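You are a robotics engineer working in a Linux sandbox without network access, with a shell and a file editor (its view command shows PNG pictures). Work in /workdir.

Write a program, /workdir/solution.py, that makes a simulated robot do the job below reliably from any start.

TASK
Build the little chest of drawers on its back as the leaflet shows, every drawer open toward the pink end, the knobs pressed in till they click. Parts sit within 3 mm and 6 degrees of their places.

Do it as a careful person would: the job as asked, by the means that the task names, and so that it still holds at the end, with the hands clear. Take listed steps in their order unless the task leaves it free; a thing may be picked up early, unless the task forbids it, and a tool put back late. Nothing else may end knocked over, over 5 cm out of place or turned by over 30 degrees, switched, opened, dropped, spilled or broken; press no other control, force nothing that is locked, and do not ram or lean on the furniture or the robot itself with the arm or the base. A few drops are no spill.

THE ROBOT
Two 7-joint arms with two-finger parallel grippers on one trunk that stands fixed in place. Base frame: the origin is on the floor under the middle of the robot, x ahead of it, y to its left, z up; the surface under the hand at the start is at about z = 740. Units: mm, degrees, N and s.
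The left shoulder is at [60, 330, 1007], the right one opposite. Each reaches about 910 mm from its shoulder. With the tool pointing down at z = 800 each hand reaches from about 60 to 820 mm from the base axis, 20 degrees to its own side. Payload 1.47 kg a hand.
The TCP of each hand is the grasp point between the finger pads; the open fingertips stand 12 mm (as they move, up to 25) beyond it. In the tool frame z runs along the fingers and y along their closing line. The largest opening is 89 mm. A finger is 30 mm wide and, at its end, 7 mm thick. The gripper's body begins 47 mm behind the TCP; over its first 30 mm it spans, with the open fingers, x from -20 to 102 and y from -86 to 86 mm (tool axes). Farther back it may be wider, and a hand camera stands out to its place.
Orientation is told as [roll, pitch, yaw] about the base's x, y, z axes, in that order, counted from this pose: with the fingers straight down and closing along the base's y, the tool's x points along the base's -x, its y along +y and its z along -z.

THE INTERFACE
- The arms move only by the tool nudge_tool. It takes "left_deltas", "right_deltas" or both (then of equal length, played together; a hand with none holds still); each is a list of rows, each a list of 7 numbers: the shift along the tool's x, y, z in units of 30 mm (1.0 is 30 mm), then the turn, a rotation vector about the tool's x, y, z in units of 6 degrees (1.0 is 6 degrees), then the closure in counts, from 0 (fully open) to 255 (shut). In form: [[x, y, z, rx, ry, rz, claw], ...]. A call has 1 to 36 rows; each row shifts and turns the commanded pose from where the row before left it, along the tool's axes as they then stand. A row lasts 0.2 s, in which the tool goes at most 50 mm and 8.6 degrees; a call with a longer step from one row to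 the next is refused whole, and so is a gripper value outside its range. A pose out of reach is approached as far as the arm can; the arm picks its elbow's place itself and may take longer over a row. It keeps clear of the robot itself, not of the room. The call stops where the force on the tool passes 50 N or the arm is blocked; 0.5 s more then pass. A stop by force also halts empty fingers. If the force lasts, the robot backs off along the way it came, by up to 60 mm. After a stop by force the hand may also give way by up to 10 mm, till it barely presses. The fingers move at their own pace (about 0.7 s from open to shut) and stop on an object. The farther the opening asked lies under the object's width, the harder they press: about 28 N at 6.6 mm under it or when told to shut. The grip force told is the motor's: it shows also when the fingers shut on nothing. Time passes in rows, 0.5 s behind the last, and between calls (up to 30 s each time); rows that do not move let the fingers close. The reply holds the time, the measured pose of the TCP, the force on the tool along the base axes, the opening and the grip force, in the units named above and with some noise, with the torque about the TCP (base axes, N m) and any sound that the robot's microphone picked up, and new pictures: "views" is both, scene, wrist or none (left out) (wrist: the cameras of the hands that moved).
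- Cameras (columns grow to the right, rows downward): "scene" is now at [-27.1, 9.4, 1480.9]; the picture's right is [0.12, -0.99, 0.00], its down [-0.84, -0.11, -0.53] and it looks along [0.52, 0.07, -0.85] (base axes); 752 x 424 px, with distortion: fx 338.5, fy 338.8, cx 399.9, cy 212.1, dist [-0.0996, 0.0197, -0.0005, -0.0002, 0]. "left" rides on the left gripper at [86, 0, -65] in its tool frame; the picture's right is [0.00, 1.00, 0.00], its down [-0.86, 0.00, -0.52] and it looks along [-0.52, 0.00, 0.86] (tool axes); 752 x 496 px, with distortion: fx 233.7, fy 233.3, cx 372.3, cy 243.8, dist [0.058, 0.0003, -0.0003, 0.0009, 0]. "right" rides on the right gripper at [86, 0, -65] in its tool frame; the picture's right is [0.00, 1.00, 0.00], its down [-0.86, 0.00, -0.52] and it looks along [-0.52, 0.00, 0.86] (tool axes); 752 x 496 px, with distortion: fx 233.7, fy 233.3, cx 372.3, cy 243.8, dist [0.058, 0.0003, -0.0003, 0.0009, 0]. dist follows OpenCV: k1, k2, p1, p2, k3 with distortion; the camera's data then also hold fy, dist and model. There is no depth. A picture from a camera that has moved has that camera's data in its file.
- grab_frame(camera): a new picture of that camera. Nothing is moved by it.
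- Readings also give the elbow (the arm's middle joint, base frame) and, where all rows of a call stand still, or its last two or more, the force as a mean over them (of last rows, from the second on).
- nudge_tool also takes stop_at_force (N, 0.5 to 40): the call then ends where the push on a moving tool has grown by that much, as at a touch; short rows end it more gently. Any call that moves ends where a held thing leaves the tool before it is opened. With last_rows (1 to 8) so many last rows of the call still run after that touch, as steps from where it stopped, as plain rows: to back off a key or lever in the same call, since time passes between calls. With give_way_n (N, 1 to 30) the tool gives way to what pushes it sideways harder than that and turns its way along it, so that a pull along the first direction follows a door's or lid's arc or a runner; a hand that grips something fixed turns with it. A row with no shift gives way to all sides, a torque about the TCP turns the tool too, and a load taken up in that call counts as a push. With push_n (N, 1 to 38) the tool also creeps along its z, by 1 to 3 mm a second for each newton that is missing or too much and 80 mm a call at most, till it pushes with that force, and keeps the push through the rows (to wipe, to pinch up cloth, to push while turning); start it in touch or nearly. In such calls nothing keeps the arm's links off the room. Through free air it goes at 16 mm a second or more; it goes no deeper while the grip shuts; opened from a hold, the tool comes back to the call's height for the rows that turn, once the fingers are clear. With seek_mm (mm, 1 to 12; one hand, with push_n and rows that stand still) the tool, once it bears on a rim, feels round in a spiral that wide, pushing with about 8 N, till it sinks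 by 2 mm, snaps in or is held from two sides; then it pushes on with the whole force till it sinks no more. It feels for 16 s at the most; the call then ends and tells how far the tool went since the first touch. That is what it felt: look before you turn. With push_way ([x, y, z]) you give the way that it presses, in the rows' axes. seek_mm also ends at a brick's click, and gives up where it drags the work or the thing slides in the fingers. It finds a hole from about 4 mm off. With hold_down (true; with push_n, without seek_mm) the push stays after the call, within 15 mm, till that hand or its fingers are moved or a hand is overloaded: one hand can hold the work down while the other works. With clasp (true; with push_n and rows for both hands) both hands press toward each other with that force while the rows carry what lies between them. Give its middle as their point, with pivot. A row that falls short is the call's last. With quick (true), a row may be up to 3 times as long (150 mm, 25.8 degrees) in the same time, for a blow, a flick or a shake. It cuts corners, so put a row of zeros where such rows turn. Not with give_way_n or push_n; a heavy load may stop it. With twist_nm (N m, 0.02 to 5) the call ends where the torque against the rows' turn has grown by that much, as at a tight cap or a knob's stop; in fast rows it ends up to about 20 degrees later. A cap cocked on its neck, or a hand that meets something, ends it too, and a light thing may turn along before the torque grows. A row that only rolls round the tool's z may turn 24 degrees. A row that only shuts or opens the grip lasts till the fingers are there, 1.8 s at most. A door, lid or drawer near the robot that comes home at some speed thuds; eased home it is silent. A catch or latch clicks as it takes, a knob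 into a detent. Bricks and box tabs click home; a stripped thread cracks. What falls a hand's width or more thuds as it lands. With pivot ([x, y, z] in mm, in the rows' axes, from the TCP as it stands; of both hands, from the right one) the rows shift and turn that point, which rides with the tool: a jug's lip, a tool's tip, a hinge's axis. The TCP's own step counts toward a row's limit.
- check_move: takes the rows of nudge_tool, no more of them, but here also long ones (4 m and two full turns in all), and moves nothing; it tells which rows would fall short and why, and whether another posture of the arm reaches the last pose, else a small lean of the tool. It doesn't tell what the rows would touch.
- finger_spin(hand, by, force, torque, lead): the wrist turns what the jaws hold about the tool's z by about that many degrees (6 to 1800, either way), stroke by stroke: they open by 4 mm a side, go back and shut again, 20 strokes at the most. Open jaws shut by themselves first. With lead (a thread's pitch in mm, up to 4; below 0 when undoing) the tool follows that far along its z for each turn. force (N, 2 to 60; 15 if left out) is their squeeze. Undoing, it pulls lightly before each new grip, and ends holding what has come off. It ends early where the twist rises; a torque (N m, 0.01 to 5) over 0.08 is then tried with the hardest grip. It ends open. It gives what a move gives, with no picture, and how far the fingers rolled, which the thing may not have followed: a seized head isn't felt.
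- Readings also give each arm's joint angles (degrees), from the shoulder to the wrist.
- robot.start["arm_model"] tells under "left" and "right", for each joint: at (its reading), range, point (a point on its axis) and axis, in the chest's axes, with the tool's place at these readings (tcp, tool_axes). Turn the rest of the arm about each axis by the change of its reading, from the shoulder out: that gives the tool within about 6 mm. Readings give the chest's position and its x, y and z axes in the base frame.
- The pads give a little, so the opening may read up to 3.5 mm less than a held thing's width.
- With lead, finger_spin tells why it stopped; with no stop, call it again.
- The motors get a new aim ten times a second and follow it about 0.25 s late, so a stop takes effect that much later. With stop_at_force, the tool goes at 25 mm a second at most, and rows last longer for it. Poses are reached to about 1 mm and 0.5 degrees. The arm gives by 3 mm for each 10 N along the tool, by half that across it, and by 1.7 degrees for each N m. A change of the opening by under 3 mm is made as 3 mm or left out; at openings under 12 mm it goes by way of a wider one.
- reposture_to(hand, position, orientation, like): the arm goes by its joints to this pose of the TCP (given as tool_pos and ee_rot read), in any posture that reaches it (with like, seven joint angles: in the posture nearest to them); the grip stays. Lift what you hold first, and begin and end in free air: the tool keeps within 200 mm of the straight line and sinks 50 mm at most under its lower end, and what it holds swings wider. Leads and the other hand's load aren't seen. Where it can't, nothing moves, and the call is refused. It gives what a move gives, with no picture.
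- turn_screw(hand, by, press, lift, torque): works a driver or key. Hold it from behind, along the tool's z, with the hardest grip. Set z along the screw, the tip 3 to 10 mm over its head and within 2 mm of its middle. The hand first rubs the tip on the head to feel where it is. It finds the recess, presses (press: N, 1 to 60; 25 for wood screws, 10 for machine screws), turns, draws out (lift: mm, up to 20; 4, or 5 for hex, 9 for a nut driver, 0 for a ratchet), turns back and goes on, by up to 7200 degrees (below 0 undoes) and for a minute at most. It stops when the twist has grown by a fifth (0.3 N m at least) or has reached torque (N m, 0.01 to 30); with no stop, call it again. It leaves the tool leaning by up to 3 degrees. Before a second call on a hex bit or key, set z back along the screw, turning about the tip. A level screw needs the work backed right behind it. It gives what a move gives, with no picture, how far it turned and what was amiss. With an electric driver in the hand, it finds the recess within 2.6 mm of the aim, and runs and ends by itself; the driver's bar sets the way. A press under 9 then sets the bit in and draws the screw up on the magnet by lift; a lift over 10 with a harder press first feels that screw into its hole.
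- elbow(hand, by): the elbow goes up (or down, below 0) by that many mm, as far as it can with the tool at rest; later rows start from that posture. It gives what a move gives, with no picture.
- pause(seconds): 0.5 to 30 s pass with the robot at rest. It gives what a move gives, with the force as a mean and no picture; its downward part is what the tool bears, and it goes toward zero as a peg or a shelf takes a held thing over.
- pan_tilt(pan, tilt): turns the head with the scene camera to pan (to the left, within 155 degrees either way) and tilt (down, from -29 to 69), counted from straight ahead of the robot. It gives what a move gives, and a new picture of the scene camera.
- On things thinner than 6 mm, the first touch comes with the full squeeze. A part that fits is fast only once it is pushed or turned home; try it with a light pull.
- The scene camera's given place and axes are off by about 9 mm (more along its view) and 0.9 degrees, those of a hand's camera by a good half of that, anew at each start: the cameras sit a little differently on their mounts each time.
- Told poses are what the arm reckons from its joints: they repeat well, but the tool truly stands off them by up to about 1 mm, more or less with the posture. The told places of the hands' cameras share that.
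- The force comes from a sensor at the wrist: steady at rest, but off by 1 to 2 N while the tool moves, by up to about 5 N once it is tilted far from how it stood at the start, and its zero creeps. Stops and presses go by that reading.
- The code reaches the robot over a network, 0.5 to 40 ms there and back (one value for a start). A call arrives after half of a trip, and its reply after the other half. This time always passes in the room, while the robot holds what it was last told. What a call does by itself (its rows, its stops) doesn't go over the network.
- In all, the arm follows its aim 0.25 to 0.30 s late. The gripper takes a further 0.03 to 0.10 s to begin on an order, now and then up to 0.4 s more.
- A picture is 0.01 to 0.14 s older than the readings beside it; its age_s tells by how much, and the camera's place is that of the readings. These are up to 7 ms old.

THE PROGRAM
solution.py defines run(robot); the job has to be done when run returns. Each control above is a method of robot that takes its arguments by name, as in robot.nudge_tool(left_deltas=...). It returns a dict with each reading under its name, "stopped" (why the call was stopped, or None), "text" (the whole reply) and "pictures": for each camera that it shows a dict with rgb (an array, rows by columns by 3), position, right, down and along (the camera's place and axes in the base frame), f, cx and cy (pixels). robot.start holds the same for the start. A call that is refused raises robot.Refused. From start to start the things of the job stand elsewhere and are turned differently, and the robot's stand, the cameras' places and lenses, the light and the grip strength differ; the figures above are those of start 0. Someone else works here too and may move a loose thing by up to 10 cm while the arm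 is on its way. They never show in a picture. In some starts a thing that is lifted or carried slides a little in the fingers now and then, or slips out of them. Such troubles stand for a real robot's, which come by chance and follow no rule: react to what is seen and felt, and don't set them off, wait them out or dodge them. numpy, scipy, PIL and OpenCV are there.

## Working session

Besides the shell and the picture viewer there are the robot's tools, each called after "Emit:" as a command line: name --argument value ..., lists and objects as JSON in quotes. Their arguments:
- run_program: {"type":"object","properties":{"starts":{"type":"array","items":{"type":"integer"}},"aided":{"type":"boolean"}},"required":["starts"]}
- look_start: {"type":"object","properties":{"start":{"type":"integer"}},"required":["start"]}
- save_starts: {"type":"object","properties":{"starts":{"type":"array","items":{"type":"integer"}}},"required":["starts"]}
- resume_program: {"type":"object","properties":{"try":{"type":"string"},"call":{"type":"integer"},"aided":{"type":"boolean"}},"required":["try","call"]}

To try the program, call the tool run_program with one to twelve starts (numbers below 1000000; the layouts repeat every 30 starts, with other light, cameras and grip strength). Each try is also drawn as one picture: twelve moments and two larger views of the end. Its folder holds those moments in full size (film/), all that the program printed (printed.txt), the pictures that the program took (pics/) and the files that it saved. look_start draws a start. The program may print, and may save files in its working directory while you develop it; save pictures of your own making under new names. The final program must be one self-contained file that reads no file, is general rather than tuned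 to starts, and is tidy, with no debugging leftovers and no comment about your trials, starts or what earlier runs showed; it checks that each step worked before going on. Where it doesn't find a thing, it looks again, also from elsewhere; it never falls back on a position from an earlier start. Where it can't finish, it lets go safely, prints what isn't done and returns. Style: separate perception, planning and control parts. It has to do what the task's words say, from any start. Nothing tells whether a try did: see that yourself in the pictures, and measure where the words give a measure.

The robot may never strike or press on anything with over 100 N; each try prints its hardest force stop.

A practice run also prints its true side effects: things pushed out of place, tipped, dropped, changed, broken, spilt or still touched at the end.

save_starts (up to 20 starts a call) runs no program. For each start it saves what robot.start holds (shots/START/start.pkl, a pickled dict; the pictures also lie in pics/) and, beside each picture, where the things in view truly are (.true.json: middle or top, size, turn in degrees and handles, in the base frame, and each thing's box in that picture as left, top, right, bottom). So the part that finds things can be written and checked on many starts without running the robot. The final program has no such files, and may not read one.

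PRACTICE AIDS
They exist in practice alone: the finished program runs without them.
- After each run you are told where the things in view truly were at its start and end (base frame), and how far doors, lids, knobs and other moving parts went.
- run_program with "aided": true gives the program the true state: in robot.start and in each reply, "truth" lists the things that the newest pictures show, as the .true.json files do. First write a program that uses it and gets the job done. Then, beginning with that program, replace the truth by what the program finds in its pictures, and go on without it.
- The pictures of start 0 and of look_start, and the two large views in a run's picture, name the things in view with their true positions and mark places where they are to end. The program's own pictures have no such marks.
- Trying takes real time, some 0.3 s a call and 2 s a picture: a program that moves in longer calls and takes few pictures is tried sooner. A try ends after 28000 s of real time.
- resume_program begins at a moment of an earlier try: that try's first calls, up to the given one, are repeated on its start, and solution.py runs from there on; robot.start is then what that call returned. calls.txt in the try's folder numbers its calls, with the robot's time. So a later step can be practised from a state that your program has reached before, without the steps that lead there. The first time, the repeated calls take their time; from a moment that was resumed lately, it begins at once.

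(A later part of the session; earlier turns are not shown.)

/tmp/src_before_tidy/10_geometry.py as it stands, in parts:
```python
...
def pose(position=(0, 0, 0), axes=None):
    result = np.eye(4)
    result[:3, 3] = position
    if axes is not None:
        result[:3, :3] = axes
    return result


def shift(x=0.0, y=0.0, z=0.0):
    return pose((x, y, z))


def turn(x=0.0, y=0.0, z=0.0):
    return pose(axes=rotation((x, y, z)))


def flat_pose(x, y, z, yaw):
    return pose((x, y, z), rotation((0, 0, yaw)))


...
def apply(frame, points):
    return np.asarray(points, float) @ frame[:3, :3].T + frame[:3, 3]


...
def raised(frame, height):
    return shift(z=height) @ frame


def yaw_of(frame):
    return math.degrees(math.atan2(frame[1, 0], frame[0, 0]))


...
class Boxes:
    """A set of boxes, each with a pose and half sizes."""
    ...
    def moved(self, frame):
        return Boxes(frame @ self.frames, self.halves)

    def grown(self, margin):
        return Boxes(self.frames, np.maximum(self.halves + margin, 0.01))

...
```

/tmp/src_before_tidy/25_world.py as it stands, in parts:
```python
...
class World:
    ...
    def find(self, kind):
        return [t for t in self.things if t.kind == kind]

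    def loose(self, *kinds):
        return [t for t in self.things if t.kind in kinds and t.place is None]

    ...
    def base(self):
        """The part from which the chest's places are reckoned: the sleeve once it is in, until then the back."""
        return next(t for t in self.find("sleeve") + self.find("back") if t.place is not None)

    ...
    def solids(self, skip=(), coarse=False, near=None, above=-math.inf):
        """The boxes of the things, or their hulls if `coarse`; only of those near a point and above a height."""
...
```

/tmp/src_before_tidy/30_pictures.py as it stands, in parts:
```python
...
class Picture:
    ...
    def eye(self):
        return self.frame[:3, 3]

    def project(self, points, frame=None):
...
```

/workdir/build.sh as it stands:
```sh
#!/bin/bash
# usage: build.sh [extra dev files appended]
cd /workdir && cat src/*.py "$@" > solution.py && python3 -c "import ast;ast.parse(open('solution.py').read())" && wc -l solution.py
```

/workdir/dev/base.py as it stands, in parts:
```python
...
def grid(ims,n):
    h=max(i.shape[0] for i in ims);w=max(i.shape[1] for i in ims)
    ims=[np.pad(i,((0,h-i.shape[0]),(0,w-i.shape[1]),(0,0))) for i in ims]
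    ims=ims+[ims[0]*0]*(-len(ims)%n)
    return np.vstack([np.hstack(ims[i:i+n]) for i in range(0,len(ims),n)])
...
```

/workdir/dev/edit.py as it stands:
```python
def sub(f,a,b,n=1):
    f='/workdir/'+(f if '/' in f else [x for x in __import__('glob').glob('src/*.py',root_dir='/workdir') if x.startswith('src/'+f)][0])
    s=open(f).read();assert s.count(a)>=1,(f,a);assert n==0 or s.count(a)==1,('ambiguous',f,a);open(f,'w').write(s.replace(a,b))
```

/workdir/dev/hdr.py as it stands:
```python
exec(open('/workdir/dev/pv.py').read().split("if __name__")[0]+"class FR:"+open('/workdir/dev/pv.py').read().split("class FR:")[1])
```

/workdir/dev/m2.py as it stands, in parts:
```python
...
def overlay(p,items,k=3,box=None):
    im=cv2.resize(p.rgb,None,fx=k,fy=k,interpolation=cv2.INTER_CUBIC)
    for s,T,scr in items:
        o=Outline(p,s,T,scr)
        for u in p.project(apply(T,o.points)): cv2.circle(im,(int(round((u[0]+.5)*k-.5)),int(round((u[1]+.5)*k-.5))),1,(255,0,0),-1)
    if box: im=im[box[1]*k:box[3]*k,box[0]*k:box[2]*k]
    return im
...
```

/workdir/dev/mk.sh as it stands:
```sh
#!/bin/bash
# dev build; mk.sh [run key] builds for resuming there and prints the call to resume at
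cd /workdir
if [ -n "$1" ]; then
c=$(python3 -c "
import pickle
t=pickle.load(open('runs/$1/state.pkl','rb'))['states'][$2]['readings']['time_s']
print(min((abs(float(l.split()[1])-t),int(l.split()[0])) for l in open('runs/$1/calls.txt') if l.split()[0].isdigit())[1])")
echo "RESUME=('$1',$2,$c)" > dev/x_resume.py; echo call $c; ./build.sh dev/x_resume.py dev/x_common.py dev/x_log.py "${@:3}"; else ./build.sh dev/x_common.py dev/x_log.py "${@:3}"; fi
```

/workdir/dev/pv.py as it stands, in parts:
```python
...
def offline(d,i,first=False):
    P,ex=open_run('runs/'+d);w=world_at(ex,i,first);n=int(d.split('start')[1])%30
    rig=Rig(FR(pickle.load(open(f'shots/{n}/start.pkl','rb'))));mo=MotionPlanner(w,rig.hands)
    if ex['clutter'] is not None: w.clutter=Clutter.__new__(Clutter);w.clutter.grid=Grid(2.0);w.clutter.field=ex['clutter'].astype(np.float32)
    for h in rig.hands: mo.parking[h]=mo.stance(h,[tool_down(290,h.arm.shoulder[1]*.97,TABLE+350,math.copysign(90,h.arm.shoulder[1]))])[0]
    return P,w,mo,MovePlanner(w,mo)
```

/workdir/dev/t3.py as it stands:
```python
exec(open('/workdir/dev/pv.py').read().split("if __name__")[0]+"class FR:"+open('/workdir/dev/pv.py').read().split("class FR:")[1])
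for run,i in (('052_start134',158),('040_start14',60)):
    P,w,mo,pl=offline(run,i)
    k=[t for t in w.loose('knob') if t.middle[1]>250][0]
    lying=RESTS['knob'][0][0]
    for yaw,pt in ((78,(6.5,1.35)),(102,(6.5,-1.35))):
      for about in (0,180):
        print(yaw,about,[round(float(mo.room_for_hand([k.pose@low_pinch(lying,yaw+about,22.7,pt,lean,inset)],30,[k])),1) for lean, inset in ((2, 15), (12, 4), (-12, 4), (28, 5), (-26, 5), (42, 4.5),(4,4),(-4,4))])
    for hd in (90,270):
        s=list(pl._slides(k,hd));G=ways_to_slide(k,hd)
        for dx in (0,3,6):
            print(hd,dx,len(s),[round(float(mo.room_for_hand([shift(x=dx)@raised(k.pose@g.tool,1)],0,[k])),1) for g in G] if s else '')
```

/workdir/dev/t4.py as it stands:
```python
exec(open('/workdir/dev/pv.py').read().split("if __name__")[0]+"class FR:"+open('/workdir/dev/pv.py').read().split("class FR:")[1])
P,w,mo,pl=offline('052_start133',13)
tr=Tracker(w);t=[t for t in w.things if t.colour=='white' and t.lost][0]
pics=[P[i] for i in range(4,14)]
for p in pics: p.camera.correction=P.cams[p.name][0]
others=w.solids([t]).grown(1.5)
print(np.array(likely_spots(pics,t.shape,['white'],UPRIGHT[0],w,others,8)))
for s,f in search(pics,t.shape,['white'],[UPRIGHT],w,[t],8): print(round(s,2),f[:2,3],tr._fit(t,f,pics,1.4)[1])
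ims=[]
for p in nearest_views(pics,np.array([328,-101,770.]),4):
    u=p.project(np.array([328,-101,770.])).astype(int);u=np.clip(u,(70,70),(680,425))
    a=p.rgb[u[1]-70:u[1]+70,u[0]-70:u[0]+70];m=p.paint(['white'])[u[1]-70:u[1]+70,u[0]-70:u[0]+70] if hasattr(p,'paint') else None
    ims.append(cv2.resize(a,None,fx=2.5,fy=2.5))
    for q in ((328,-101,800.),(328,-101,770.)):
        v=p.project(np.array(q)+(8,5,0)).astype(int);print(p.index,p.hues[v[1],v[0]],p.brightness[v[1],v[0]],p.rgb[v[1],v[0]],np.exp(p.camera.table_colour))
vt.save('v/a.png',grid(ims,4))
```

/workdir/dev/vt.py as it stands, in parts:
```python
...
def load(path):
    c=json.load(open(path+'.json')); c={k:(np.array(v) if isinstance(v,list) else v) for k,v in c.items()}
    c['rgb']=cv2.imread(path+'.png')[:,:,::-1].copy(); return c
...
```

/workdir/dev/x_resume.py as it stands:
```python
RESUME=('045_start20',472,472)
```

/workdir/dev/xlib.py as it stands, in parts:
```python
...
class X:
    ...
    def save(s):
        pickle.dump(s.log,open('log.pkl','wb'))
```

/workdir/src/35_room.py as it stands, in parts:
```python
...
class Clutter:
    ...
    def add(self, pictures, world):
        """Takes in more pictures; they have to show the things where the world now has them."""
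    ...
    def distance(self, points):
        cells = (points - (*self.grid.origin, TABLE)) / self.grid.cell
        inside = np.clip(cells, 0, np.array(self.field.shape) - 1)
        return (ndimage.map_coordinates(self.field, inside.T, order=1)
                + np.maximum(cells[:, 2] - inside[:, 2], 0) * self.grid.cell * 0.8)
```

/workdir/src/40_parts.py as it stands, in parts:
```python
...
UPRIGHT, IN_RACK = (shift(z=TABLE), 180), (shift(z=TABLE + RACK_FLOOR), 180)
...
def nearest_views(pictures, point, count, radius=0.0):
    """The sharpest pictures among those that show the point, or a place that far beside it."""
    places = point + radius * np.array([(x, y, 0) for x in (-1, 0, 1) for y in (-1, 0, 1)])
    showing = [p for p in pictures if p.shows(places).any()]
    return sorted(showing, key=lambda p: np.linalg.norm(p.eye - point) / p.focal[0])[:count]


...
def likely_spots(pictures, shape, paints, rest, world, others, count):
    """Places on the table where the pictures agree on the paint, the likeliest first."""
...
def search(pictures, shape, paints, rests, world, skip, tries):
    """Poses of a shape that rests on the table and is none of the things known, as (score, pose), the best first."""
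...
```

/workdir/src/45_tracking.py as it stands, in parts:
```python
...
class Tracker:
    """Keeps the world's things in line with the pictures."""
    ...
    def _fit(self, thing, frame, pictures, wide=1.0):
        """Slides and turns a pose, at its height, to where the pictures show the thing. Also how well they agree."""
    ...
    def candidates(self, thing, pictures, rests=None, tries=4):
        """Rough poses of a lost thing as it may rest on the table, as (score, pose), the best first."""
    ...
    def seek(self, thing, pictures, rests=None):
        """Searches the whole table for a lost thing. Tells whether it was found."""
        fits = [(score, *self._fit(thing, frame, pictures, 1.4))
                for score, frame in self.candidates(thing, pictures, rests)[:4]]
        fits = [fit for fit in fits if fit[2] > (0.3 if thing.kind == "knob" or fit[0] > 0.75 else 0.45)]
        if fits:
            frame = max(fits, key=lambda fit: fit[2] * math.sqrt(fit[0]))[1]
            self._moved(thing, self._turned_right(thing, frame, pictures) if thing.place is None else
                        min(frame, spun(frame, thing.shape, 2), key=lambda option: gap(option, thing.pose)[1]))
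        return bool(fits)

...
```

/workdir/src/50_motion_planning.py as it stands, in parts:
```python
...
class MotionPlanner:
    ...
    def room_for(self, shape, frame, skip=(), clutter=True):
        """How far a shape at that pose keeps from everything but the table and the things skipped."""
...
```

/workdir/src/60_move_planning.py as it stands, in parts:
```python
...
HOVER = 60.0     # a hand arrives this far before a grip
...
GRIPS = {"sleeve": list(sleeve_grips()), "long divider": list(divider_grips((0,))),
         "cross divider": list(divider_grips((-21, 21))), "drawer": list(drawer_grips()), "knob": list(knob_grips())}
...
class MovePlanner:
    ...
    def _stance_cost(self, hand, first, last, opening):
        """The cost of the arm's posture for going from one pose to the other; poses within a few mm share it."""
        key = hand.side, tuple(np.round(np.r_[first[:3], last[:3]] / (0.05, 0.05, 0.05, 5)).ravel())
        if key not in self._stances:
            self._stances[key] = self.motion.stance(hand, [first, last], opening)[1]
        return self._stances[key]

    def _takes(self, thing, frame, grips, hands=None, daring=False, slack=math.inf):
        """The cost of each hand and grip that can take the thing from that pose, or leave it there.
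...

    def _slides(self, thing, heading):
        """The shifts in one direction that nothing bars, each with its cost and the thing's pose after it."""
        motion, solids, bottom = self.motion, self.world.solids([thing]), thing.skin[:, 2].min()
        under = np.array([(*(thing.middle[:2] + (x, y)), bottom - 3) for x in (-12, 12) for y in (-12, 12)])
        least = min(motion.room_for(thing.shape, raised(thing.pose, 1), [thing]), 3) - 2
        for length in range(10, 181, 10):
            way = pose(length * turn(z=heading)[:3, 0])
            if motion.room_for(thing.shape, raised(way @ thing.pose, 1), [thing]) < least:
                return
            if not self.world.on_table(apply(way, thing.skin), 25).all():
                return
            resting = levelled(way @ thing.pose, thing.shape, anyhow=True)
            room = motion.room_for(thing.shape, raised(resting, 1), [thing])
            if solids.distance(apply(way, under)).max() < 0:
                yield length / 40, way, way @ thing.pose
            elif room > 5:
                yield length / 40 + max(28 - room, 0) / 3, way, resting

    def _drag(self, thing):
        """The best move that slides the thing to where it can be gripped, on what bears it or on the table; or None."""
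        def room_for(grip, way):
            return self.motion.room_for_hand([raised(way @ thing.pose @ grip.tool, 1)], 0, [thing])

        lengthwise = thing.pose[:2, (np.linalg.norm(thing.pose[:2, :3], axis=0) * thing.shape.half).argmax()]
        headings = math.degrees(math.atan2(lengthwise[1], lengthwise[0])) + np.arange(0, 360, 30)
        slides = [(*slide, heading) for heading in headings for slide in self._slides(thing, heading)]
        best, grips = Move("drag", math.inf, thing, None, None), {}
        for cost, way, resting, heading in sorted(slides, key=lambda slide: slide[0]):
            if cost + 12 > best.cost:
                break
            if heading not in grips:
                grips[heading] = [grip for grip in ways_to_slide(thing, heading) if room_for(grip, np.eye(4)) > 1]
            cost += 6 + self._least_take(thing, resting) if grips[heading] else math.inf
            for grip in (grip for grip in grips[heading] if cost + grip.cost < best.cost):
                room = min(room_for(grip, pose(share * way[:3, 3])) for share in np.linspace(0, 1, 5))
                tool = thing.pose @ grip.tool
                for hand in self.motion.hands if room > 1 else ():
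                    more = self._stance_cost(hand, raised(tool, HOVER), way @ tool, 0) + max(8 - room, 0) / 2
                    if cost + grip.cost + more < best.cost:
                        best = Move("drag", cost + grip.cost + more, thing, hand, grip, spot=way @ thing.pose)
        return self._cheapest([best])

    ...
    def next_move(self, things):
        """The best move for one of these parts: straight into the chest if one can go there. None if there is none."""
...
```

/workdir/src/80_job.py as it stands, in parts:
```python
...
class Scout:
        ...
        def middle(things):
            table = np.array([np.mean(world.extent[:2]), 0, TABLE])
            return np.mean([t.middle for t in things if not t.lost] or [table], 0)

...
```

View /workdir/v/a.png

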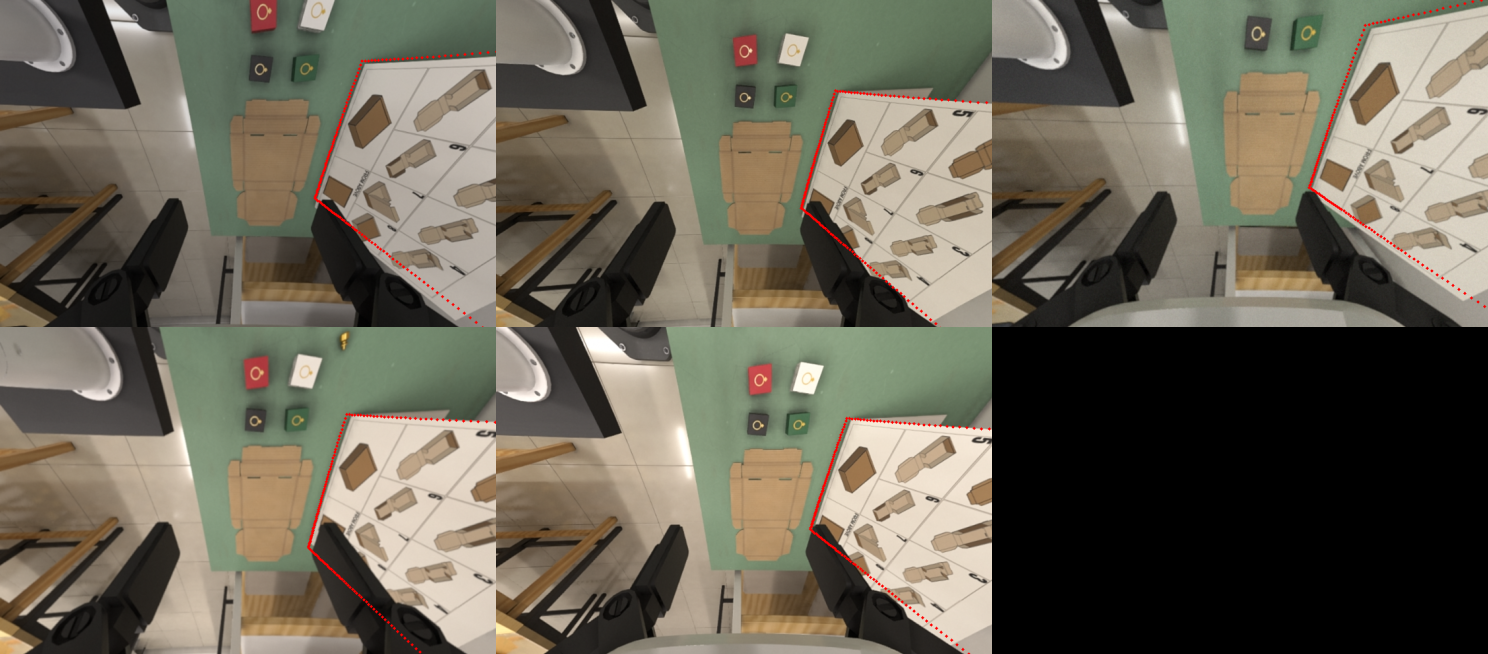

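```bash
cd /workdir && grep "white" runs/053_start132/dev.txt | cut -c1-150; cat dev/hdr.py - > dev/t4.py <<'E'
P,w,mo,pl=offline('053_start132',14)
tr=Tracker(w);t=[t for t in w.things if t.colour=='white' and t.lost][0]
pics=[P[i] for i in range(4,15)]
for p in pics: p.camera.correction=P.cams[p.name][0]
others=w.solids([t]).grown(1.5)
print(np.array(likely_spots(pics,t.shape,['white'],UPRIGHT[0],w,others,8)))
for s,f in search(pics,t.shape,['white'],[UPRIGHT],w,[t],8): print(round(s,2),f[:2,3],tr._fit(t,f,pics,1.4)[1])
E
python3 dev/t4.py
```

```text
  29   50s cpu  11 p14  seek white drawer True [490.93 -21.12 770.  ] up[0. 0. 1.] terr [-0.07 -0.12 -0.  ] 0.1
  29   50s cpu  12 p14  seek white drawer False [ 0.  0. 30.] up[0. 0. 1.] terr [-351.  -77. -740.] 87.0
  29   50s cpu  26 p14  END 511 MB ['sleeve', 'pink drawer', 'pink drawer', 'teal drawer', 'teal drawer', 'white drawer', 'white drawer', 'long divide
[[ 568. -238.  770.]
 [ 310.  -94.  770.]
 [ 346.   74.  770.]
 [ 310. -244.  770.]
 [ 694. -490.  770.]
 [ 712.  248.  770.]
 [ 310.  314.  770.]
 [ 310.  260.  770.]]
0.73 [346.    78.43] 0.3196480938416422
0.49 [ 709.49 -516.56] 0.3493723849372385
0.46 [290.08 266.64] 0.1796875
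0.44 [290.08 316.21] 0.1673511293634497
0.41 [ 298.93 -102.85] 0.09856035437430787
0.29 [ 305.57 -241.79] 0.10014947683109118
0.1 [718.64 239.15] 0.1694915254237288
-0.07 [ 570.21 -246.85] 0.3042291950886767
```

```bash
cd /workdir && python3 - <<'E'
exec(open('/workdir/dev/edit.py').read())
sub('45',"""        fits = [(score, *self._fit(thing, frame, pictures, 1.4))
                for score, frame in self.candidates(thing, pictures, rests)[:4]]
""","""        fits = [(score, *self._fit(thing, frame, pictures, wide))
                for score, frame in self.candidates(thing, pictures, rests)[:4]
                for wide in ((1.4, 2.6) if score > 0.6 and thing.kind != "knob" else (1.4,))]
""")
sub('60',"""        lengthwise = thing.pose[:2, (np.linalg.norm(thing.pose[:2, :3], axis=0) * thing.shape.half).argmax()]
        headings = math.degrees(math.atan2(lengthwise[1], lengthwise[0])) + np.arange(0, 360, 30)
        slides = [(*slide, heading) for heading in headings for slide in self._slides(thing, heading)]
""","""        slides = [(*slide, heading) for heading in self._headings(thing) for slide in self._slides(thing, heading)]
""")
sub('60',"""    def _slides(self, thing, heading):
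""","""    def _headings(self, thing):
        \"\"\"The directions to slide a thing in: all round from its own length, and along whatever it lies close to.\"\"\"
        lengthwise = thing.pose[:2, (np.linalg.norm(thing.pose[:2, :3], axis=0) * thing.shape.half).argmax()]
        headings = list(math.degrees(math.atan2(lengthwise[1], lengthwise[0])) + np.arange(0, 360, 30))
        guides = self.world.solids([thing], coarse=True) + self.world.fixtures
        for frame, half in zip(guides.frames, guides.halves):
            if Boxes([frame], [half]).distance(thing.skin).min() < 20:
                headings += list(yaw_of(frame) + np.arange(0, 360, 90))
        return headings

    def _slides(self, thing, heading):
""")
sub('60',"""        \"\"\"The best move that slides the thing to where it can be gripped, on what bears it or on the table; or None.\"\"\"
""","""        \"\"\"The best move that slides the thing to where it can be gripped, on what bears it or on the table; or None.

        The fingers feel their way, so in a narrow gap they may use up the margin by which the models are too large.\"\"\"
""")
sub('60',"if room_for(grip, np.eye(4)) > 1]","if room_for(grip, np.eye(4)) > -2]")
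sub('60',"""                for hand in self.motion.hands if room > 1 else ():
                    more = self._stance_cost(hand, raised(tool, HOVER), way @ tool, 0) + max(8 - room, 0) / 2
""","""                cramp = max(8 - room, 0) / 2 + 3 * max(1 - room, 0)
                for hand in self.motion.hands if room > -2 else ():
                    more = self._stance_cost(hand, raised(tool, HOVER), way @ tool, 0) + cramp
""")
E
python3 dev/t4.py >/dev/null; cat dev/hdr.py - > dev/t3.py <<'E'
import time
P,w,mo,pl=offline('053_start132',14)
tr=Tracker(w);t=[t for t in w.things if t.colour=='white' and t.lost][0]
pics=[P[i] for i in range(4,15)]
for p in pics: p.camera.correction=P.cams[p.name][0]
print(tr.seek(t,pics,[UPRIGHT]),t.middle)
P,w,mo,pl=offline('052_start134',158)
k=[t for t in w.loose('knob') if t.middle[1]>250][0];F=k.pose.copy();rg=np.random.default_rng(0);R=w.rack.pose.copy();X=w.fixtures
for n in range(8):
    m=apply(F,k.shape.middle);k.pose=pose(m+(rg.normal(0,.8),rg.normal(0,.8),0))@turn(z=rg.normal(0,6))@pose(-m)@F
    w.rack.pose=shift(rg.normal(0,1))@R@turn(z=rg.normal(0,.5));w.fixtures=X.moved(shift(rg.normal(0,2)))
    t0=time.time();mv=pl.next_move([k])
    print(mv and (mv.action,round(mv.cost,1),(mv.spot[:2,3]-k.pose[:2,3]).round(),(k.pose@mv.grip.tool)[:3,2].round(2),mv.grip.cost),round(time.time()-t0))
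E
python3 dev/t3.py
```

```text
False [ 0.  0. 30.]
('drag', np.float64(16.4), array([  0., 100.]), array([ 0.34, -0.  , -0.94]), 3.0) 11
('drag', np.float64(16.6), array([ -3., 100.]), array([ 0.34,  0.01, -0.94]), 3.0) 12
('drag', np.float64(17.2), array([  0., 100.]), array([ 0.34, -0.  , -0.94]), 3.0) 6
('drag', np.float64(16.9), array([  1., 100.]), array([ 0.34, -0.  , -0.94]), 3.0) 8
('drag', np.float64(16.6), array([ -3., 100.]), array([ 0.34,  0.01, -0.94]), 3.0) 8
('drag', np.float64(18.2), array([ -0., 100.]), array([ 0.34,  0.  , -0.94]), 3.0) 12
('drag', np.float64(19.8), array([  1., 100.]), array([ 0.34, -0.  , -0.94]), 3.0) 28
('drag', np.float64(16.0), array([ -1., 100.]), array([ 0.34,  0.  , -0.94]), 3.0) 8
```

```bash
cd /workdir && cat dev/hdr.py - > dev/t4.py <<'E'
P,w,mo,pl=offline('053_start132',14)
tr=Tracker(w);t=[t for t in w.things if t.colour=='white' and t.lost][0]
pics=[P[i] for i in range(4,15)]
for p in pics: p.camera.correction=P.cams[p.name][0]
F=flat_pose(351,77,740,-87);print(tr._fit(t,F,pics)[1]);s,f=tr.candidates(t,pics,[UPRIGHT])[0];print(s,f[:2,3],yaw_of(f))
ims=[]
for p in nearest_views(pics,np.array([351,77,770.]),4):
    u=p.project(np.array([351,77,770.])).astype(int);u=np.clip(u,(70,70),(680,425))
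    ims.append(overlay(p,[(t.shape,f,Boxes())],2,[u[0]-70,u[1]-70,u[0]+70,u[1]+70],.8))
vt.save('v/a.png',grid(ims,4))
E
python3 dev/t4.py
```

```text
0.43597122302158275
0.733556721565572 [346.    78.43] 92.16438950214439
```

View /workdir/v/a.png

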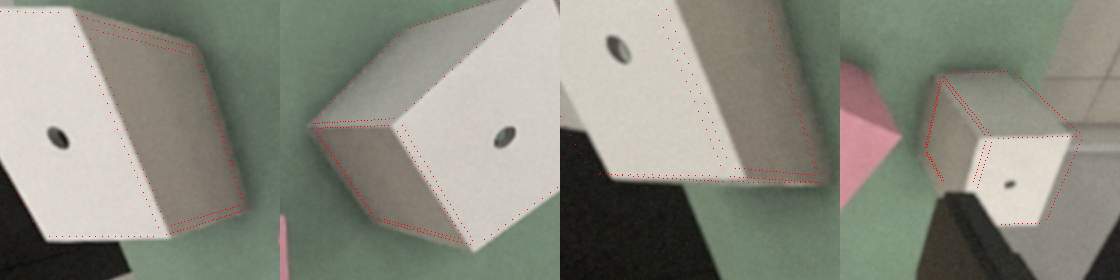

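```bash
cd /workdir && python3 - <<'E'
exec(open('/workdir/dev/edit.py').read())
sub('45',"""        fits = [(score, *self._fit(thing, frame, pictures, wide))
                for score, frame in self.candidates(thing, pictures, rests)[:4]
                for wide in ((1.4, 2.6) if score > 0.6 and thing.kind != "knob" else (1.4,))]
""","""        fits = [(score, *self._fit(thing, frame, pictures, 1.4))
                for score, frame in self.candidates(thing, pictures, rests)[:4]]
""")
sub('45',"or fit[0] > 0.75 else","or fit[0] > 0.7 else")
E
cat dev/hdr.py - > dev/brittle.py <<'E'
# for every layout: how hard is each knob to take, with the chest built, under small errors of the estimates
import time
done=set();rg=np.random.default_rng(0)
for d in sorted(glob.glob('runs/0*_start*'),reverse=True):
    n=int(d.split('start')[1])%30
    if n in done or n%2!=int(sys.argv[1]) or not os.path.exists(d+'/log.pkl'): continue
    try: ex=pickle.load(open(d+'/log.pkl','rb'))[1];S=ex['snap']
    except Exception: continue
    ok=[s for s in S if sum(k=='drawer' and pl is not None for k,c,F,pl,l in s[2])==6 and sum(k=='knob' and pl is None and not l and F[2,3]<750 for k,c,F,pl,l in s[2])==6]
    if not ok: continue
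    try: P,w,mo,pl=offline(os.path.basename(d),ok[0][0])
    except Exception as e: continue
    done.add(n);out=[]
    for k in w.loose('knob'):
        F=k.pose.copy();m=k.middle;cs=[]
        for r in range(4):
            k.pose=pose(m+(rg.normal(0,1),rg.normal(0,1),0))@turn(z=rg.normal(0,6))@pose(-m)@F
            cs.append(min(pl._takes(k,k.pose,GRIPS['knob'],daring=True,slack=0).values(),default=99))
        k.pose=F
        if max(cs)>7: out.append((m[:2].round().tolist(),np.round(cs).tolist()))
    print(n,os.path.basename(d),out,flush=True)
print('missing',[n for n in range(int(sys.argv[1]),30,2) if n not in done])
E
python3 dev/brittle.py 0 > /tmp/b0 2>&1 & python3 dev/brittle.py 1 > /tmp/b1 2>&1; wait; cat /tmp/b0 /tmp/b1
```

```text
14 052_start134 [([741.0, 287.0], [99, 99, 99, 99])]
12 052_start132 []
10 052_start130 [([821.0, -86.0], [8.0, 8.0, 8.0, 6.0])]
6 045_start6 []
28 045_start28 []
20 045_start20 [([513.0, -91.0], [6.0, 6.0, 6.0, 7.0])]
2 045_start2 [([725.0, -65.0], [7.0, 7.0, 8.0, 7.0])]
0 045_start0 []
26 042_start26 [([578.0, 96.0], [99, 99, 99, 99]), ([561.0, 128.0], [99, 99, 99, 99]), ([567.0, 108.0], [99, 99, 99, 99])]
24 042_start24 [([675.0, -188.0], [9.0, 7.0, 7.0, 99.0]), ([733.0, -138.0], [9.0, 99.0, 10.0, 99.0])]
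22 042_start22 [([615.0, 33.0], [6.0, 7.0, 5.0, 6.0])]
18 041_start18 [([596.0, 43.0], [8.0, 9.0, 9.0, 7.0])]
16 041_start16 []
8 040_start8 []
4 037_start4 []
missing []
13 052_start133 []
11 052_start131 []
29 046_start29 []
27 045_start27 [([573.0, -133.0], [8.0, 8.0, 10.0, 9.0])]
1 045_start1 []
21 043_start21 [([764.0, -33.0], [10.0, 99.0, 11.0, 11.0])]
25 042_start25 []
23 042_start23 []
17 041_start17 []
15 041_start15 [([674.0, -67.0], [7.0, 7.0, 7.0, 7.0])]
7 040_start7 [([693.0, -57.0], [6.0, 99.0, 9.0, 12.0])]
19 040_start19 []
9 039_start9 []
3 038_start3 []
5 037_start5 []
missing []
```

```bash
cd /workdir && grep -E "PLAN.*knob|FAILED" runs/042_start26/dev.txt | cut -c1-140; cat dev/hdr.py - > dev/t5.py <<'E'
import time
rg=np.random.default_rng(1)
for d,pts in [(('042_start24',[(675,-188),(733,-138)]),('042_start26',[(578,96),(561,128)])),(('043_start21',[(764,-33)]),('040_start7',[(693,-57)]))][int(sys.argv[1])]:
    S=pickle.load(open('runs/'+d+'/log.pkl','rb'))[1]['snap']
    ok=[s for s in S if sum(k=='drawer' and pl is not None for k,c,F,pl,l in s[2])==6 and sum(k=='knob' and pl is None and not l and F[2,3]<750 for k,c,F,pl,l in s[2])==6]
    P,w,mo,pl=offline(d,ok[-1][0]);print(d,'chest',w.base.middle,yaw_of(w.base.pose),'strip',w.find('strip')[0].middle,[k.middle[:2].round().tolist() for k in w.loose('knob')])
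    for pt in pts:
        k=min(w.loose('knob'),key=lambda k:np.linalg.norm(k.middle[:2]-pt));F=k.pose.copy();m=k.middle
        for r in range(5):
            k.pose=pose(m+(rg.normal(0,1),rg.normal(0,1),0))@turn(z=rg.normal(0,6))@pose(-m)@F
            mv=pl.next_move([k])
            print('  ',m[:2].round(),mv and (mv.action,mv.thing is k,round(float(mv.cost),1),None if mv.spot is None else (mv.spot[:2,3]-k.pose[:2,3]).round()),flush=True)
        k.pose=F
E
python3 dev/t5.py 0 > /tmp/b0 2>&1 & python3 dev/t5.py 1 > /tmp/b1 2>&1; wait; cat /tmp/b0 /tmp/b1
```

```text
 222  387s cpu  75 p60  FAILED the pink drawer is not where it was
 468  854s cpu 151 p113 PLAN build in knob [505.08 -76.94 747.  ] right g0 c0.3 place [ 29.5 -43. ] 30
 503  920s cpu 161 p120 PLAN build in knob [ 544.32 -244.58  747.  ] right g0 c0.6 place [29.5  0. ] 180
 526  964s cpu 167 p124 PLAN build in knob [ 649.02 -285.52  747.  ] right g0 c0.7 place [29.5 43. ] 180
 557 1013s cpu 172 p130 PLAN build in knob [ 716.32 -227.86  747.  ] right g0 c2.5 place [-29.5 -43. ] 165
 583 1059s cpu 180 p134 PLAN set down knob [ 542.64 -121.2   747.  ] right g7 c8.3 spot [ 335. -190.  747.]
 603 1091s cpu 184 p138 PLAN build in knob [ 328.9 -188.4  747. ] left g0 c0.3 place [-29.5   0. ] 135
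 626 1131s cpu 190 p142 PLAN set down knob [635.4   16.66 747.  ] left g3 c9.7 spot [ 335. -190.  747.]
 646 1162s cpu 193 p146 PLAN build in knob [ 330.7 -183.6  747. ] left g0 c0.2 place [-29.5  43. ] 150
042_start24 chest [539.69 122.05 772.99] 162.29007456986724 strip [ 644.9  -114.02  746.  ] [[675.0, -188.0], [610.0, -31.0], [734.0, -139.0], [585.0, -209.0], [614.0, -282.0], [593.0, -160.0]]
   [ 675. -188.] ('set down', True, 17.3, array([-286.,   19.]))
   [ 675. -188.] ('set down', True, 18.5, array([-284.,   19.]))
   [ 675. -188.] ('set down', True, 18.2, array([-285.,   19.]))
   [ 675. -188.] ('set down', True, 17.6, array([-285.,   19.]))
   [ 675. -188.] ('set down', True, 19.1, array([-285.,   19.]))
   [ 734. -139.] ('drag', True, 15.5, array([-40.,  -2.]))
   [ 734. -139.] ('drag', True, 15.6, array([ 76., -26.]))
   [ 734. -139.] ('drag', True, 16.5, array([ 78., -18.]))
   [ 734. -139.] ('set down', True, 23.8, array([-352.,  -29.]))
   [ 734. -139.] ('drag', True, 15.8, array([ 86., -27.]))
042_start26 chest [495.2  115.01 772.92] 118.92379089010277 strip [ 593.77 -116.34  746.  ] [[504.0, -77.0], [543.0, -121.0], [635.0, 17.0], [649.0, -286.0], [544.0, -245.0], [716.0, -228.0]]
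   [635.  17.] ('set down', True, 12.0, array([-304., -212.]))
   [635.  17.] ('set down', True, 13.1, array([-303., -139.]))
   [635.  17.] ('set down', True, 9.9, array([-301., -211.]))
   [635.  17.] ('set down', True, 10.3, array([-302., -212.]))
   [635.  17.] ('set down', True, 10.2, array([-302., -212.]))
   [635.  17.] ('set down', True, 10.4, array([-302., -213.]))
   [635.  17.] ('set down', True, 10.6, array([-302., -214.]))
   [635.  17.] ('set down', True, 9.8, array([-301., -214.]))
   [635.  17.] ('build in', True, 5.1, None)
   [635.  17.] ('set down', True, 10.3, array([-302., -212.]))
043_start21 chest [562.14 208.02 772.93] 87.31847618342341 strip [644.63 -14.91 746.  ] [[591.0, 74.0], [595.0, -124.0], [713.0, -97.0], [468.0, -185.0], [764.0, -33.0], [683.0, -195.0]]
   [764. -33.] ('set down', True, 25.3, array([-386., -133.]))
   [764. -33.] ('set down', True, 25.2, array([-385., -133.]))
   [764. -33.] ('set down', True, 25.0, array([-385., -133.]))
   [764. -33.] ('set down', True, 24.1, array([-386., -132.]))
   [764. -33.] ('set down', True, 25.3, array([-385., -131.]))
040_start7 chest [361.22 229.82 772.93] 25.94080958397698 strip [545.29 -15.82 746.  ] [[493.0, 145.0], [516.0, -53.0], [390.0, -70.0], [510.0, 191.0], [589.0, 99.0], [693.0, -57.0]]
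   [693. -57.] ('set down', True, 17.8, array([-410.,  -15.]))
   [693. -57.] ('set down', True, 18.1, array([-409.,  -14.]))
   [693. -57.] ('drag', True, 11.9, array([60., -5.]))
   [693. -57.] ('set down', True, 15.8, array([-407.,  -13.]))
   [693. -57.] ('set down', True, 26.9, array([-409., -165.]))
```

```bash
cd /workdir && awk 'length>120 {print FILENAME": "FNR}' src/*.py; dev/mk.sh
```

```text
3109 solution.py
```

Emit:
run_program --starts '[134,133,114,111,97,104]' --aided true

```text
start 134: the program ran to its end; ended at 1099 s after 631 calls; force stops 0; side effects: none; picture: runs/054_start134/film.png
truly, at the start (base frame, mm): gold chest back middle [597.0, 136.0, 748.0], turned 9.0 degrees; blue chest sleeve middle [462.0, 345.0, 770.0], turned -165.0 degrees; two-slot divider middle [639.0, 300.0, 776.0], turned -90.0 degrees; one-slot divider middle [676.0, 300.0, 776.0], turned -90.0 degrees; one-slot divider middle [712.0, 300.0, 776.0], turned -90.0 degrees; pink little drawer middle [427.0, 64.0, 770.0], turned -166.0 degrees; pink little drawer middle [627.0, -15.0, 770.0], turned -109.0 degrees; white little drawer middle [445.0, -23.0, 770.0], turned 25.0 degrees; white little drawer middle [491.0, -123.0, 770.0], turned -62.0 degrees; teal little drawer middle [501.0, -218.0, 770.0], turned 46.0 degrees; teal little drawer middle [588.0, -162.0, 770.0], turned 12.0 degrees; drawer knob middle [633.0, -83.0, 747.0], turned 54.0 degrees; drawer knob middle [565.0, -107.0, 747.0], turned -97.0 degrees; drawer knob middle [790.0, -150.0, 747.0], turned -174.0 degrees; drawer knob middle [530.0, 13.0, 747.0], turned 58.0 degrees; drawer knob middle [835.0, -211.0, 747.0], turned -178.0 degrees
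truly, at the end (base frame, mm): gold chest back middle [599.0, 135.0, 748.0], turned 10.0 degrees; blue chest sleeve middle [599.0, 135.0, 773.0], turned 10.0 degrees; two-slot divider middle [599.0, 135.0, 773.0], turned -80.0 degrees; one-slot divider middle [595.0, 156.0, 773.0], turned 10.0 degrees; one-slot divider middle [602.0, 113.0, 773.0], turned 10.0 degrees; pink little drawer middle [636.0, 97.0, 773.0], turned 10.0 degrees; pink little drawer middle [578.0, 87.0, 773.0], turned 10.0 degrees; white little drawer middle [628.0, 140.0, 773.0], turned 10.0 degrees; white little drawer middle [570.0, 130.0, 773.0], turned 10.0 degrees; teal little drawer middle [621.0, 183.0, 773.0], turned 10.0 degrees; teal little drawer middle [562.0, 173.0, 773.0], turned 10.0 degrees; drawer knob middle [628.0, 140.0, 808.0], turned -79.0 degrees; drawer knob middle [562.0, 173.0, 808.0], turned 80.0 degrees; drawer knob middle [570.0, 130.0, 808.0], turned -63.0 degrees; drawer knob middle [636.0, 97.0, 808.0], turned -158.0 degrees; drawer knob middle [578.0, 87.0, 808.0], turned -107.0 degrees
Setback: the teal drawer is not where it was
The chest is built.

start 133: the program ran to its end; ended at 1218 s after 690 calls; force stops 0; side effects: none; picture: runs/054_start133/film.png
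truly, at the start (base frame, mm): gold chest back middle [484.0, 101.0, 748.0], turned 141.0 degrees; blue chest sleeve middle [347.0, 358.0, 770.0], turned 27.0 degrees; two-slot divider middle [489.0, 300.0, 776.0], turned -90.0 degrees; one-slot divider middle [526.0, 300.0, 776.0], turned -90.0 degrees; one-slot divider middle [562.0, 300.0, 776.0], turned -90.0 degrees; pink little drawer middle [319.0, 1.0, 770.0], turned -83.0 degrees; pink little drawer middle [478.0, -51.0, 770.0], turned 86.0 degrees; white little drawer middle [328.0, -101.0, 770.0], turned -142.0 degrees; white little drawer middle [446.0, -131.0, 770.0], turned -161.0 degrees; teal little drawer middle [301.0, -231.0, 770.0], turned -129.0 degrees; teal little drawer middle [382.0, -206.0, 770.0], turned -83.0 degrees; drawer knob middle [595.0, 256.0, 747.0], turned 120.0 degrees; drawer knob middle [505.0, -110.0, 747.0], turned -108.0 degrees; drawer knob middle [473.0, -189.0, 747.0], turned 40.0 degrees; drawer knob middle [402.0, -36.0, 747.0], turned 53.0 degrees; drawer knob middle [473.0, -271.0, 747.0], turned -45.0 degrees
truly, at the end (base frame, mm): gold chest back middle [487.0, 99.0, 748.0], turned 142.0 degrees; blue chest sleeve middle [488.0, 99.0, 773.0], turned -38.0 degrees; two-slot divider middle [488.0, 99.0, 773.0], turned 52.0 degrees; one-slot divider middle [474.0, 82.0, 773.0], turned -38.0 degrees; one-slot divider middle [501.0, 116.0, 773.0], turned -38.0 degrees; pink little drawer middle [538.0, 115.0, 773.0], turned 142.0 degrees; pink little drawer middle [491.0, 152.0, 773.0], turned 142.0 degrees; white little drawer middle [465.0, 118.0, 773.0], turned 142.0 degrees; white little drawer middle [511.0, 81.0, 773.0], turned 142.0 degrees; teal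 little drawer middle [438.0, 83.0, 773.0], turned 142.0 degrees; teal little drawer middle [484.0, 48.0, 773.0], turned 142.0 degrees; drawer knob middle [438.0, 83.0, 808.0], turned 119.0 degrees; drawer knob middle [465.0, 118.0, 808.0], turned -165.0 degrees; drawer knob middle [484.0, 48.0, 808.0], turned -95.0 degrees; drawer knob middle [511.0, 81.0, 808.0], turned -97.0 degrees; drawer knob middle [491.0, 152.0, 808.0], turned 147.0 degrees
Setback: the left hand was stopped: stopped in row 4 (left hand): the held thing left the tool; the commanded pose is now the measured one
Setback: the left arm was stopped on its way: stopped (left hand): the held thing left the tool; the commanded pose is now the measured one
The chest is built.

start 114: the program ran to its end; ended at 6 s after 4 calls; force stops 0; side effects: none; picture: runs/054_start114/film.png
truly, at the start (base frame, mm): gold chest back middle [540.0, 118.0, 748.0], turned -18.0 degrees; blue chest sleeve middle [464.0, 305.0, 770.0], turned 167.0 degrees; two-slot divider middle [589.0, 300.0, 776.0], turned -90.0 degrees; one-slot divider middle [626.0, 300.0, 776.0], turned -90.0 degrees; one-slot divider middle [662.0, 300.0, 776.0], turned -90.0 degrees; pink little drawer middle [360.0, 26.0, 770.0], turned -94.0 degrees; pink little drawer middle [435.0, -17.0, 770.0], turned -86.0 degrees; white little drawer middle [526.0, -27.0, 770.0], turned -3.0 degrees; white little drawer middle [529.0, -131.0, 770.0], turned -106.0 degrees; teal little drawer middle [392.0, -171.0, 770.0], turned 135.0 degrees; teal little drawer middle [479.0, -213.0, 770.0], turned -72.0 degrees; drawer knob middle [593.0, -160.0, 747.0], turned 156.0 degrees; drawer knob middle [586.0, -210.0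, 747.0], turned 139.0 degrees; drawer knob middle [613.0, -283.0, 747.0], turned -116.0 degrees; drawer knob middle [734.0, -139.0, 747.0], turned -139.0 degrees; drawer knob middle [610.0, -31.0, 747.0], turned 144.0 degrees
truly, at the end (base frame, mm): gold chest back middle [540.0, 118.0, 748.0], turned -18.0 degrees; blue chest sleeve middle [464.0, 305.0, 770.0], turned 167.0 degrees; two-slot divider middle [589.0, 300.0, 776.0], turned -90.0 degrees; one-slot divider middle [626.0, 300.0, 776.0], turned -90.0 degrees; one-slot divider middle [662.0, 300.0, 776.0], turned -90.0 degrees; pink little drawer middle [360.0, 26.0, 770.0], turned -94.0 degrees; pink little drawer middle [435.0, -17.0, 770.0], turned -86.0 degrees; white little drawer middle [526.0, -27.0, 770.0], turned -3.0 degrees; white little drawer middle [529.0, -131.0, 770.0], turned -106.0 degrees; teal little drawer middle [392.0, -171.0, 770.0], turned 135.0 degrees; teal little drawer middle [479.0, -213.0, 770.0], turned -72.0 degrees; drawer knob middle [593.0, -160.0, 747.0], turned 156.0 degrees; drawer knob middle [586.0, -210.0, 747.0], turned 139.0 degrees; drawer knob middle [613.0, -283.0, 747.0], turned -116.0 degrees; drawer knob middle [734.0, -139.0, 747.0], turned -139.0 degrees; drawer knob middle [610.0, -31.0, 747.0], turned 144.0 degrees
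Stopped: pan_tilt was refused: no such method
Not built in: sleeve, pink drawer, pink drawer, teal drawer, teal drawer, white drawer, white drawer, long divider, cross divider, cross divider, knob, knob, knob, knob, knob, knob.

start 111: the program ran to its end; ended at 975 s after 561 calls; force stops 0; side effects: none; picture: runs/054_start111/film.png
truly, at the start (base frame, mm): gold chest back middle [583.0, 211.0, 748.0], turned -95.0 degrees; blue chest sleeve middle [449.0, 386.0, 770.0], turned 62.0 degrees; two-slot divider middle [589.0, 400.0, 776.0], turned -90.0 degrees; one-slot divider middle [626.0, 400.0, 776.0], turned -90.0 degrees; one-slot divider middle [662.0, 400.0, 776.0], turned -90.0 degrees; pink little drawer middle [410.0, 103.0, 770.0], turned -19.0 degrees; pink little drawer middle [500.0, 66.0, 770.0], turned -104.0 degrees; white little drawer middle [425.0, -4.0, 770.0], turned 9.0 degrees; white little drawer middle [550.0, -40.0, 770.0], turned -31.0 degrees; teal little drawer middle [453.0, -119.0, 770.0], turned -109.0 degrees; teal little drawer middle [517.0, -111.0, 770.0], turned -91.0 degrees; drawer knob middle [765.0, -33.0, 747.0], turned -178.0 degrees; drawer knob middle [468.0, -185.0, 747.0], turned 17.0 degrees; drawer knob middle [592.0, 73.0, 747.0], turned -141.0 degrees; drawer knob middle [713.0, -97.0, 747.0], turned -13.0 degrees; drawer knob middle [683.0, -196.0, 747.0], turned -12.0 degrees
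truly, at the end (base frame, mm): gold chest back middle [586.0, 210.0, 748.0], turned -96.0 degrees; blue chest sleeve middle [586.0, 210.0, 773.0], turned 84.0 degrees; two-slot divider middle [586.0, 210.0, 773.0], turned 174.0 degrees; one-slot divider middle [607.0, 208.0, 773.0], turned -96.0 degrees; one-slot divider middle [565.0, 212.0, 773.0], turned 84.0 degrees; pink little drawer middle [632.0, 235.0, 773.0], turned 84.0 degrees; pink little drawer middle [626.0, 176.0, 773.0], turned 85.0 degrees; white little drawer middle [590.0, 238.0, 773.0], turned 84.0 degrees; white little drawer middle [583.0, 180.0, 773.0], turned 84.0 degrees; teal little drawer middle [541.0, 185.0, 773.0], turned 84.0 degrees; teal little drawer middle [546.0, 244.0, 773.0], turned 84.0 degrees; drawer knob middle [546.0, 244.0, 808.0], turned -141.0 degrees; drawer knob middle [632.0, 235.0, 808.0], turned -93.0 degrees; drawer knob middle [590.0, 238.0, 808.0], turned 129.0 degrees; drawer knob middle [626.0, 176.0, 808.0], turned -81.0 degrees; drawer knob middle [583.0, 180.0, 808.0], turned -80.0 degrees
Setback: the teal drawer is not where it was
The chest is built.

start 97: the program ran to its end; ended at 1078 s after 617 calls; force stops 0; side effects: none; picture: runs/054_start97/film.png
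truly, at the start (base frame, mm): gold chest back middle [359.0, 232.0, 748.0], turned -155.0 degrees; blue chest sleeve middle [356.0, 448.0, 770.0], turned -75.0 degrees; two-slot divider middle [489.0, 400.0, 776.0], turned -90.0 degrees; one-slot divider middle [526.0, 400.0, 776.0], turned -90.0 degrees; one-slot divider middle [562.0, 400.0, 776.0], turned -90.0 degrees; pink little drawer middle [291.0, 54.0, 770.0], turned -137.0 degrees; pink little drawer middle [421.0, 80.0, 770.0], turned -64.0 degrees; white little drawer middle [301.0, -32.0, 770.0], turned -80.0 degrees; white little drawer middle [456.0, -15.0, 770.0], turned 121.0 degrees; teal little drawer middle [417.0, -166.0, 770.0], turned -19.0 degrees; teal little drawer middle [462.0, -98.0, 770.0], turned 179.0 degrees; drawer knob middle [589.0, 100.0, 747.0], turned -43.0 degrees; drawer knob middle [693.0, -57.0, 747.0], turned -100.0 degrees; drawer knob middle [389.0, -70.0, 747.0], turned 6.0 degrees; drawer knob middle [515.0, -53.0, 747.0], turned -5.0 degrees; drawer knob middle [510.0, 192.0, 747.0], turned 33.0 degrees
truly, at the end (base frame, mm): gold chest back middle [365.0, 231.0, 748.0], turned -156.0 degrees; blue chest sleeve middle [365.0, 231.0, 773.0], turned -156.0 degrees; two-slot divider middle [366.0, 230.0, 773.0], turned -66.0 degrees; one-slot divider middle [374.0, 211.0, 773.0], turned -156.0 degrees; one-slot divider middle [357.0, 250.0, 773.0], turned -156.0 degrees; pink little drawer middle [357.0, 179.0, 773.0], turned 24.0 degrees; pink little drawer middle [410.0, 203.0, 773.0], turned 24.0 degrees; white little drawer middle [339.0, 218.0, 773.0], turned 24.0 degrees; white little drawer middle [393.0, 243.0, 773.0], turned 24.0 degrees; teal little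 drawer middle [320.0, 258.0, 773.0], turned 24.0 degrees; teal little drawer middle [375.0, 282.0, 773.0], turned 25.0 degrees; drawer knob middle [357.0, 179.0, 808.0], turned -70.0 degrees; drawer knob middle [320.0, 258.0, 808.0], turned -97.0 degrees; drawer knob middle [375.0, 282.0, 808.0], turned -150.0 degrees; drawer knob middle [393.0, 243.0, 808.0], turned -50.0 degrees; drawer knob middle [410.0, 203.0, 808.0], turned -62.0 degrees
Setback: the teal drawer is not where it was
The chest is built.

start 104: the program ran to its end; ended at 1593 s after 856 calls; force stops 0; side effects: none; picture: runs/054_start104/film.png
truly, at the start (base frame, mm): gold chest back middle [597.0, 136.0, 748.0], turned 9.0 degrees; blue chest sleeve middle [462.0, 345.0, 770.0], turned -165.0 degrees; two-slot divider middle [639.0, 300.0, 776.0], turned -90.0 degrees; one-slot divider middle [676.0, 300.0, 776.0], turned -90.0 degrees; one-slot divider middle [712.0, 300.0, 776.0], turned -90.0 degrees; pink little drawer middle [427.0, 64.0, 770.0], turned -166.0 degrees; pink little drawer middle [627.0, -15.0, 770.0], turned -109.0 degrees; white little drawer middle [445.0, -23.0, 770.0], turned 25.0 degrees; white little drawer middle [491.0, -123.0, 770.0], turned -62.0 degrees; teal little drawer middle [501.0, -218.0, 770.0], turned 46.0 degrees; teal little drawer middle [588.0, -162.0, 770.0], turned 12.0 degrees; drawer knob middle [633.0, -83.0, 747.0], turned 54.0 degrees; drawer knob middle [565.0, -107.0, 747.0], turned -97.0 degrees; drawer knob middle [790.0, -150.0, 747.0], turned -174.0 degrees; drawer knob middle [530.0, 13.0, 747.0], turned 58.0 degrees; drawer knob middle [835.0, -211.0, 747.0], turned -178.0 degrees
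truly, at the end (base frame, mm): gold chest back middle [601.0, 135.0, 748.0], turned 9.0 degrees; blue chest sleeve middle [602.0, 134.0, 773.0], turned 9.0 degrees; two-slot divider middle [602.0, 134.0, 773.0], turned 99.0 degrees; one-slot divider middle [606.0, 113.0, 773.0], turned 9.0 degrees; one-slot divider middle [599.0, 155.0, 773.0], turned 9.0 degrees; pink little drawer middle [638.0, 96.0, 773.0], turned 9.0 degrees; pink little drawer middle [579.0, 87.0, 773.0], turned 9.0 degrees; white little drawer middle [573.0, 129.0, 773.0], turned 9.0 degrees; white little drawer middle [632.0, 139.0, 773.0], turned 9.0 degrees; teal little drawer middle [624.0, 182.0, 773.0], turned 9.0 degrees; teal little drawer middle [566.0, 171.0, 773.0], turned 9.0 degrees; drawer knob middle [632.0, 139.0, 808.0], turned -138.0 degrees; drawer knob middle [566.0, 171.0, 808.0], turned 36.0 degrees; drawer knob middle [573.0, 129.0, 808.0], turned -98.0 degrees; drawer knob middle [638.0, 96.0, 808.0], turned -144.0 degrees; drawer knob middle [579.0, 87.0, 808.0], turned -110.0 degrees
Setback: the teal drawer is not where it was
Setback: the left arm was stopped on its way: stopped (left hand): the held thing left the tool; the commanded pose is now the measured one
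Setback: the left hand was stopped: stopped in row 4 (left hand): the held thing left the tool; the commanded pose is now the measured one
Setback: the right hand was stopped: stopped in row 4 (right hand): the held thing left the tool; the commanded pose is now the measured one
The chest is built.
```

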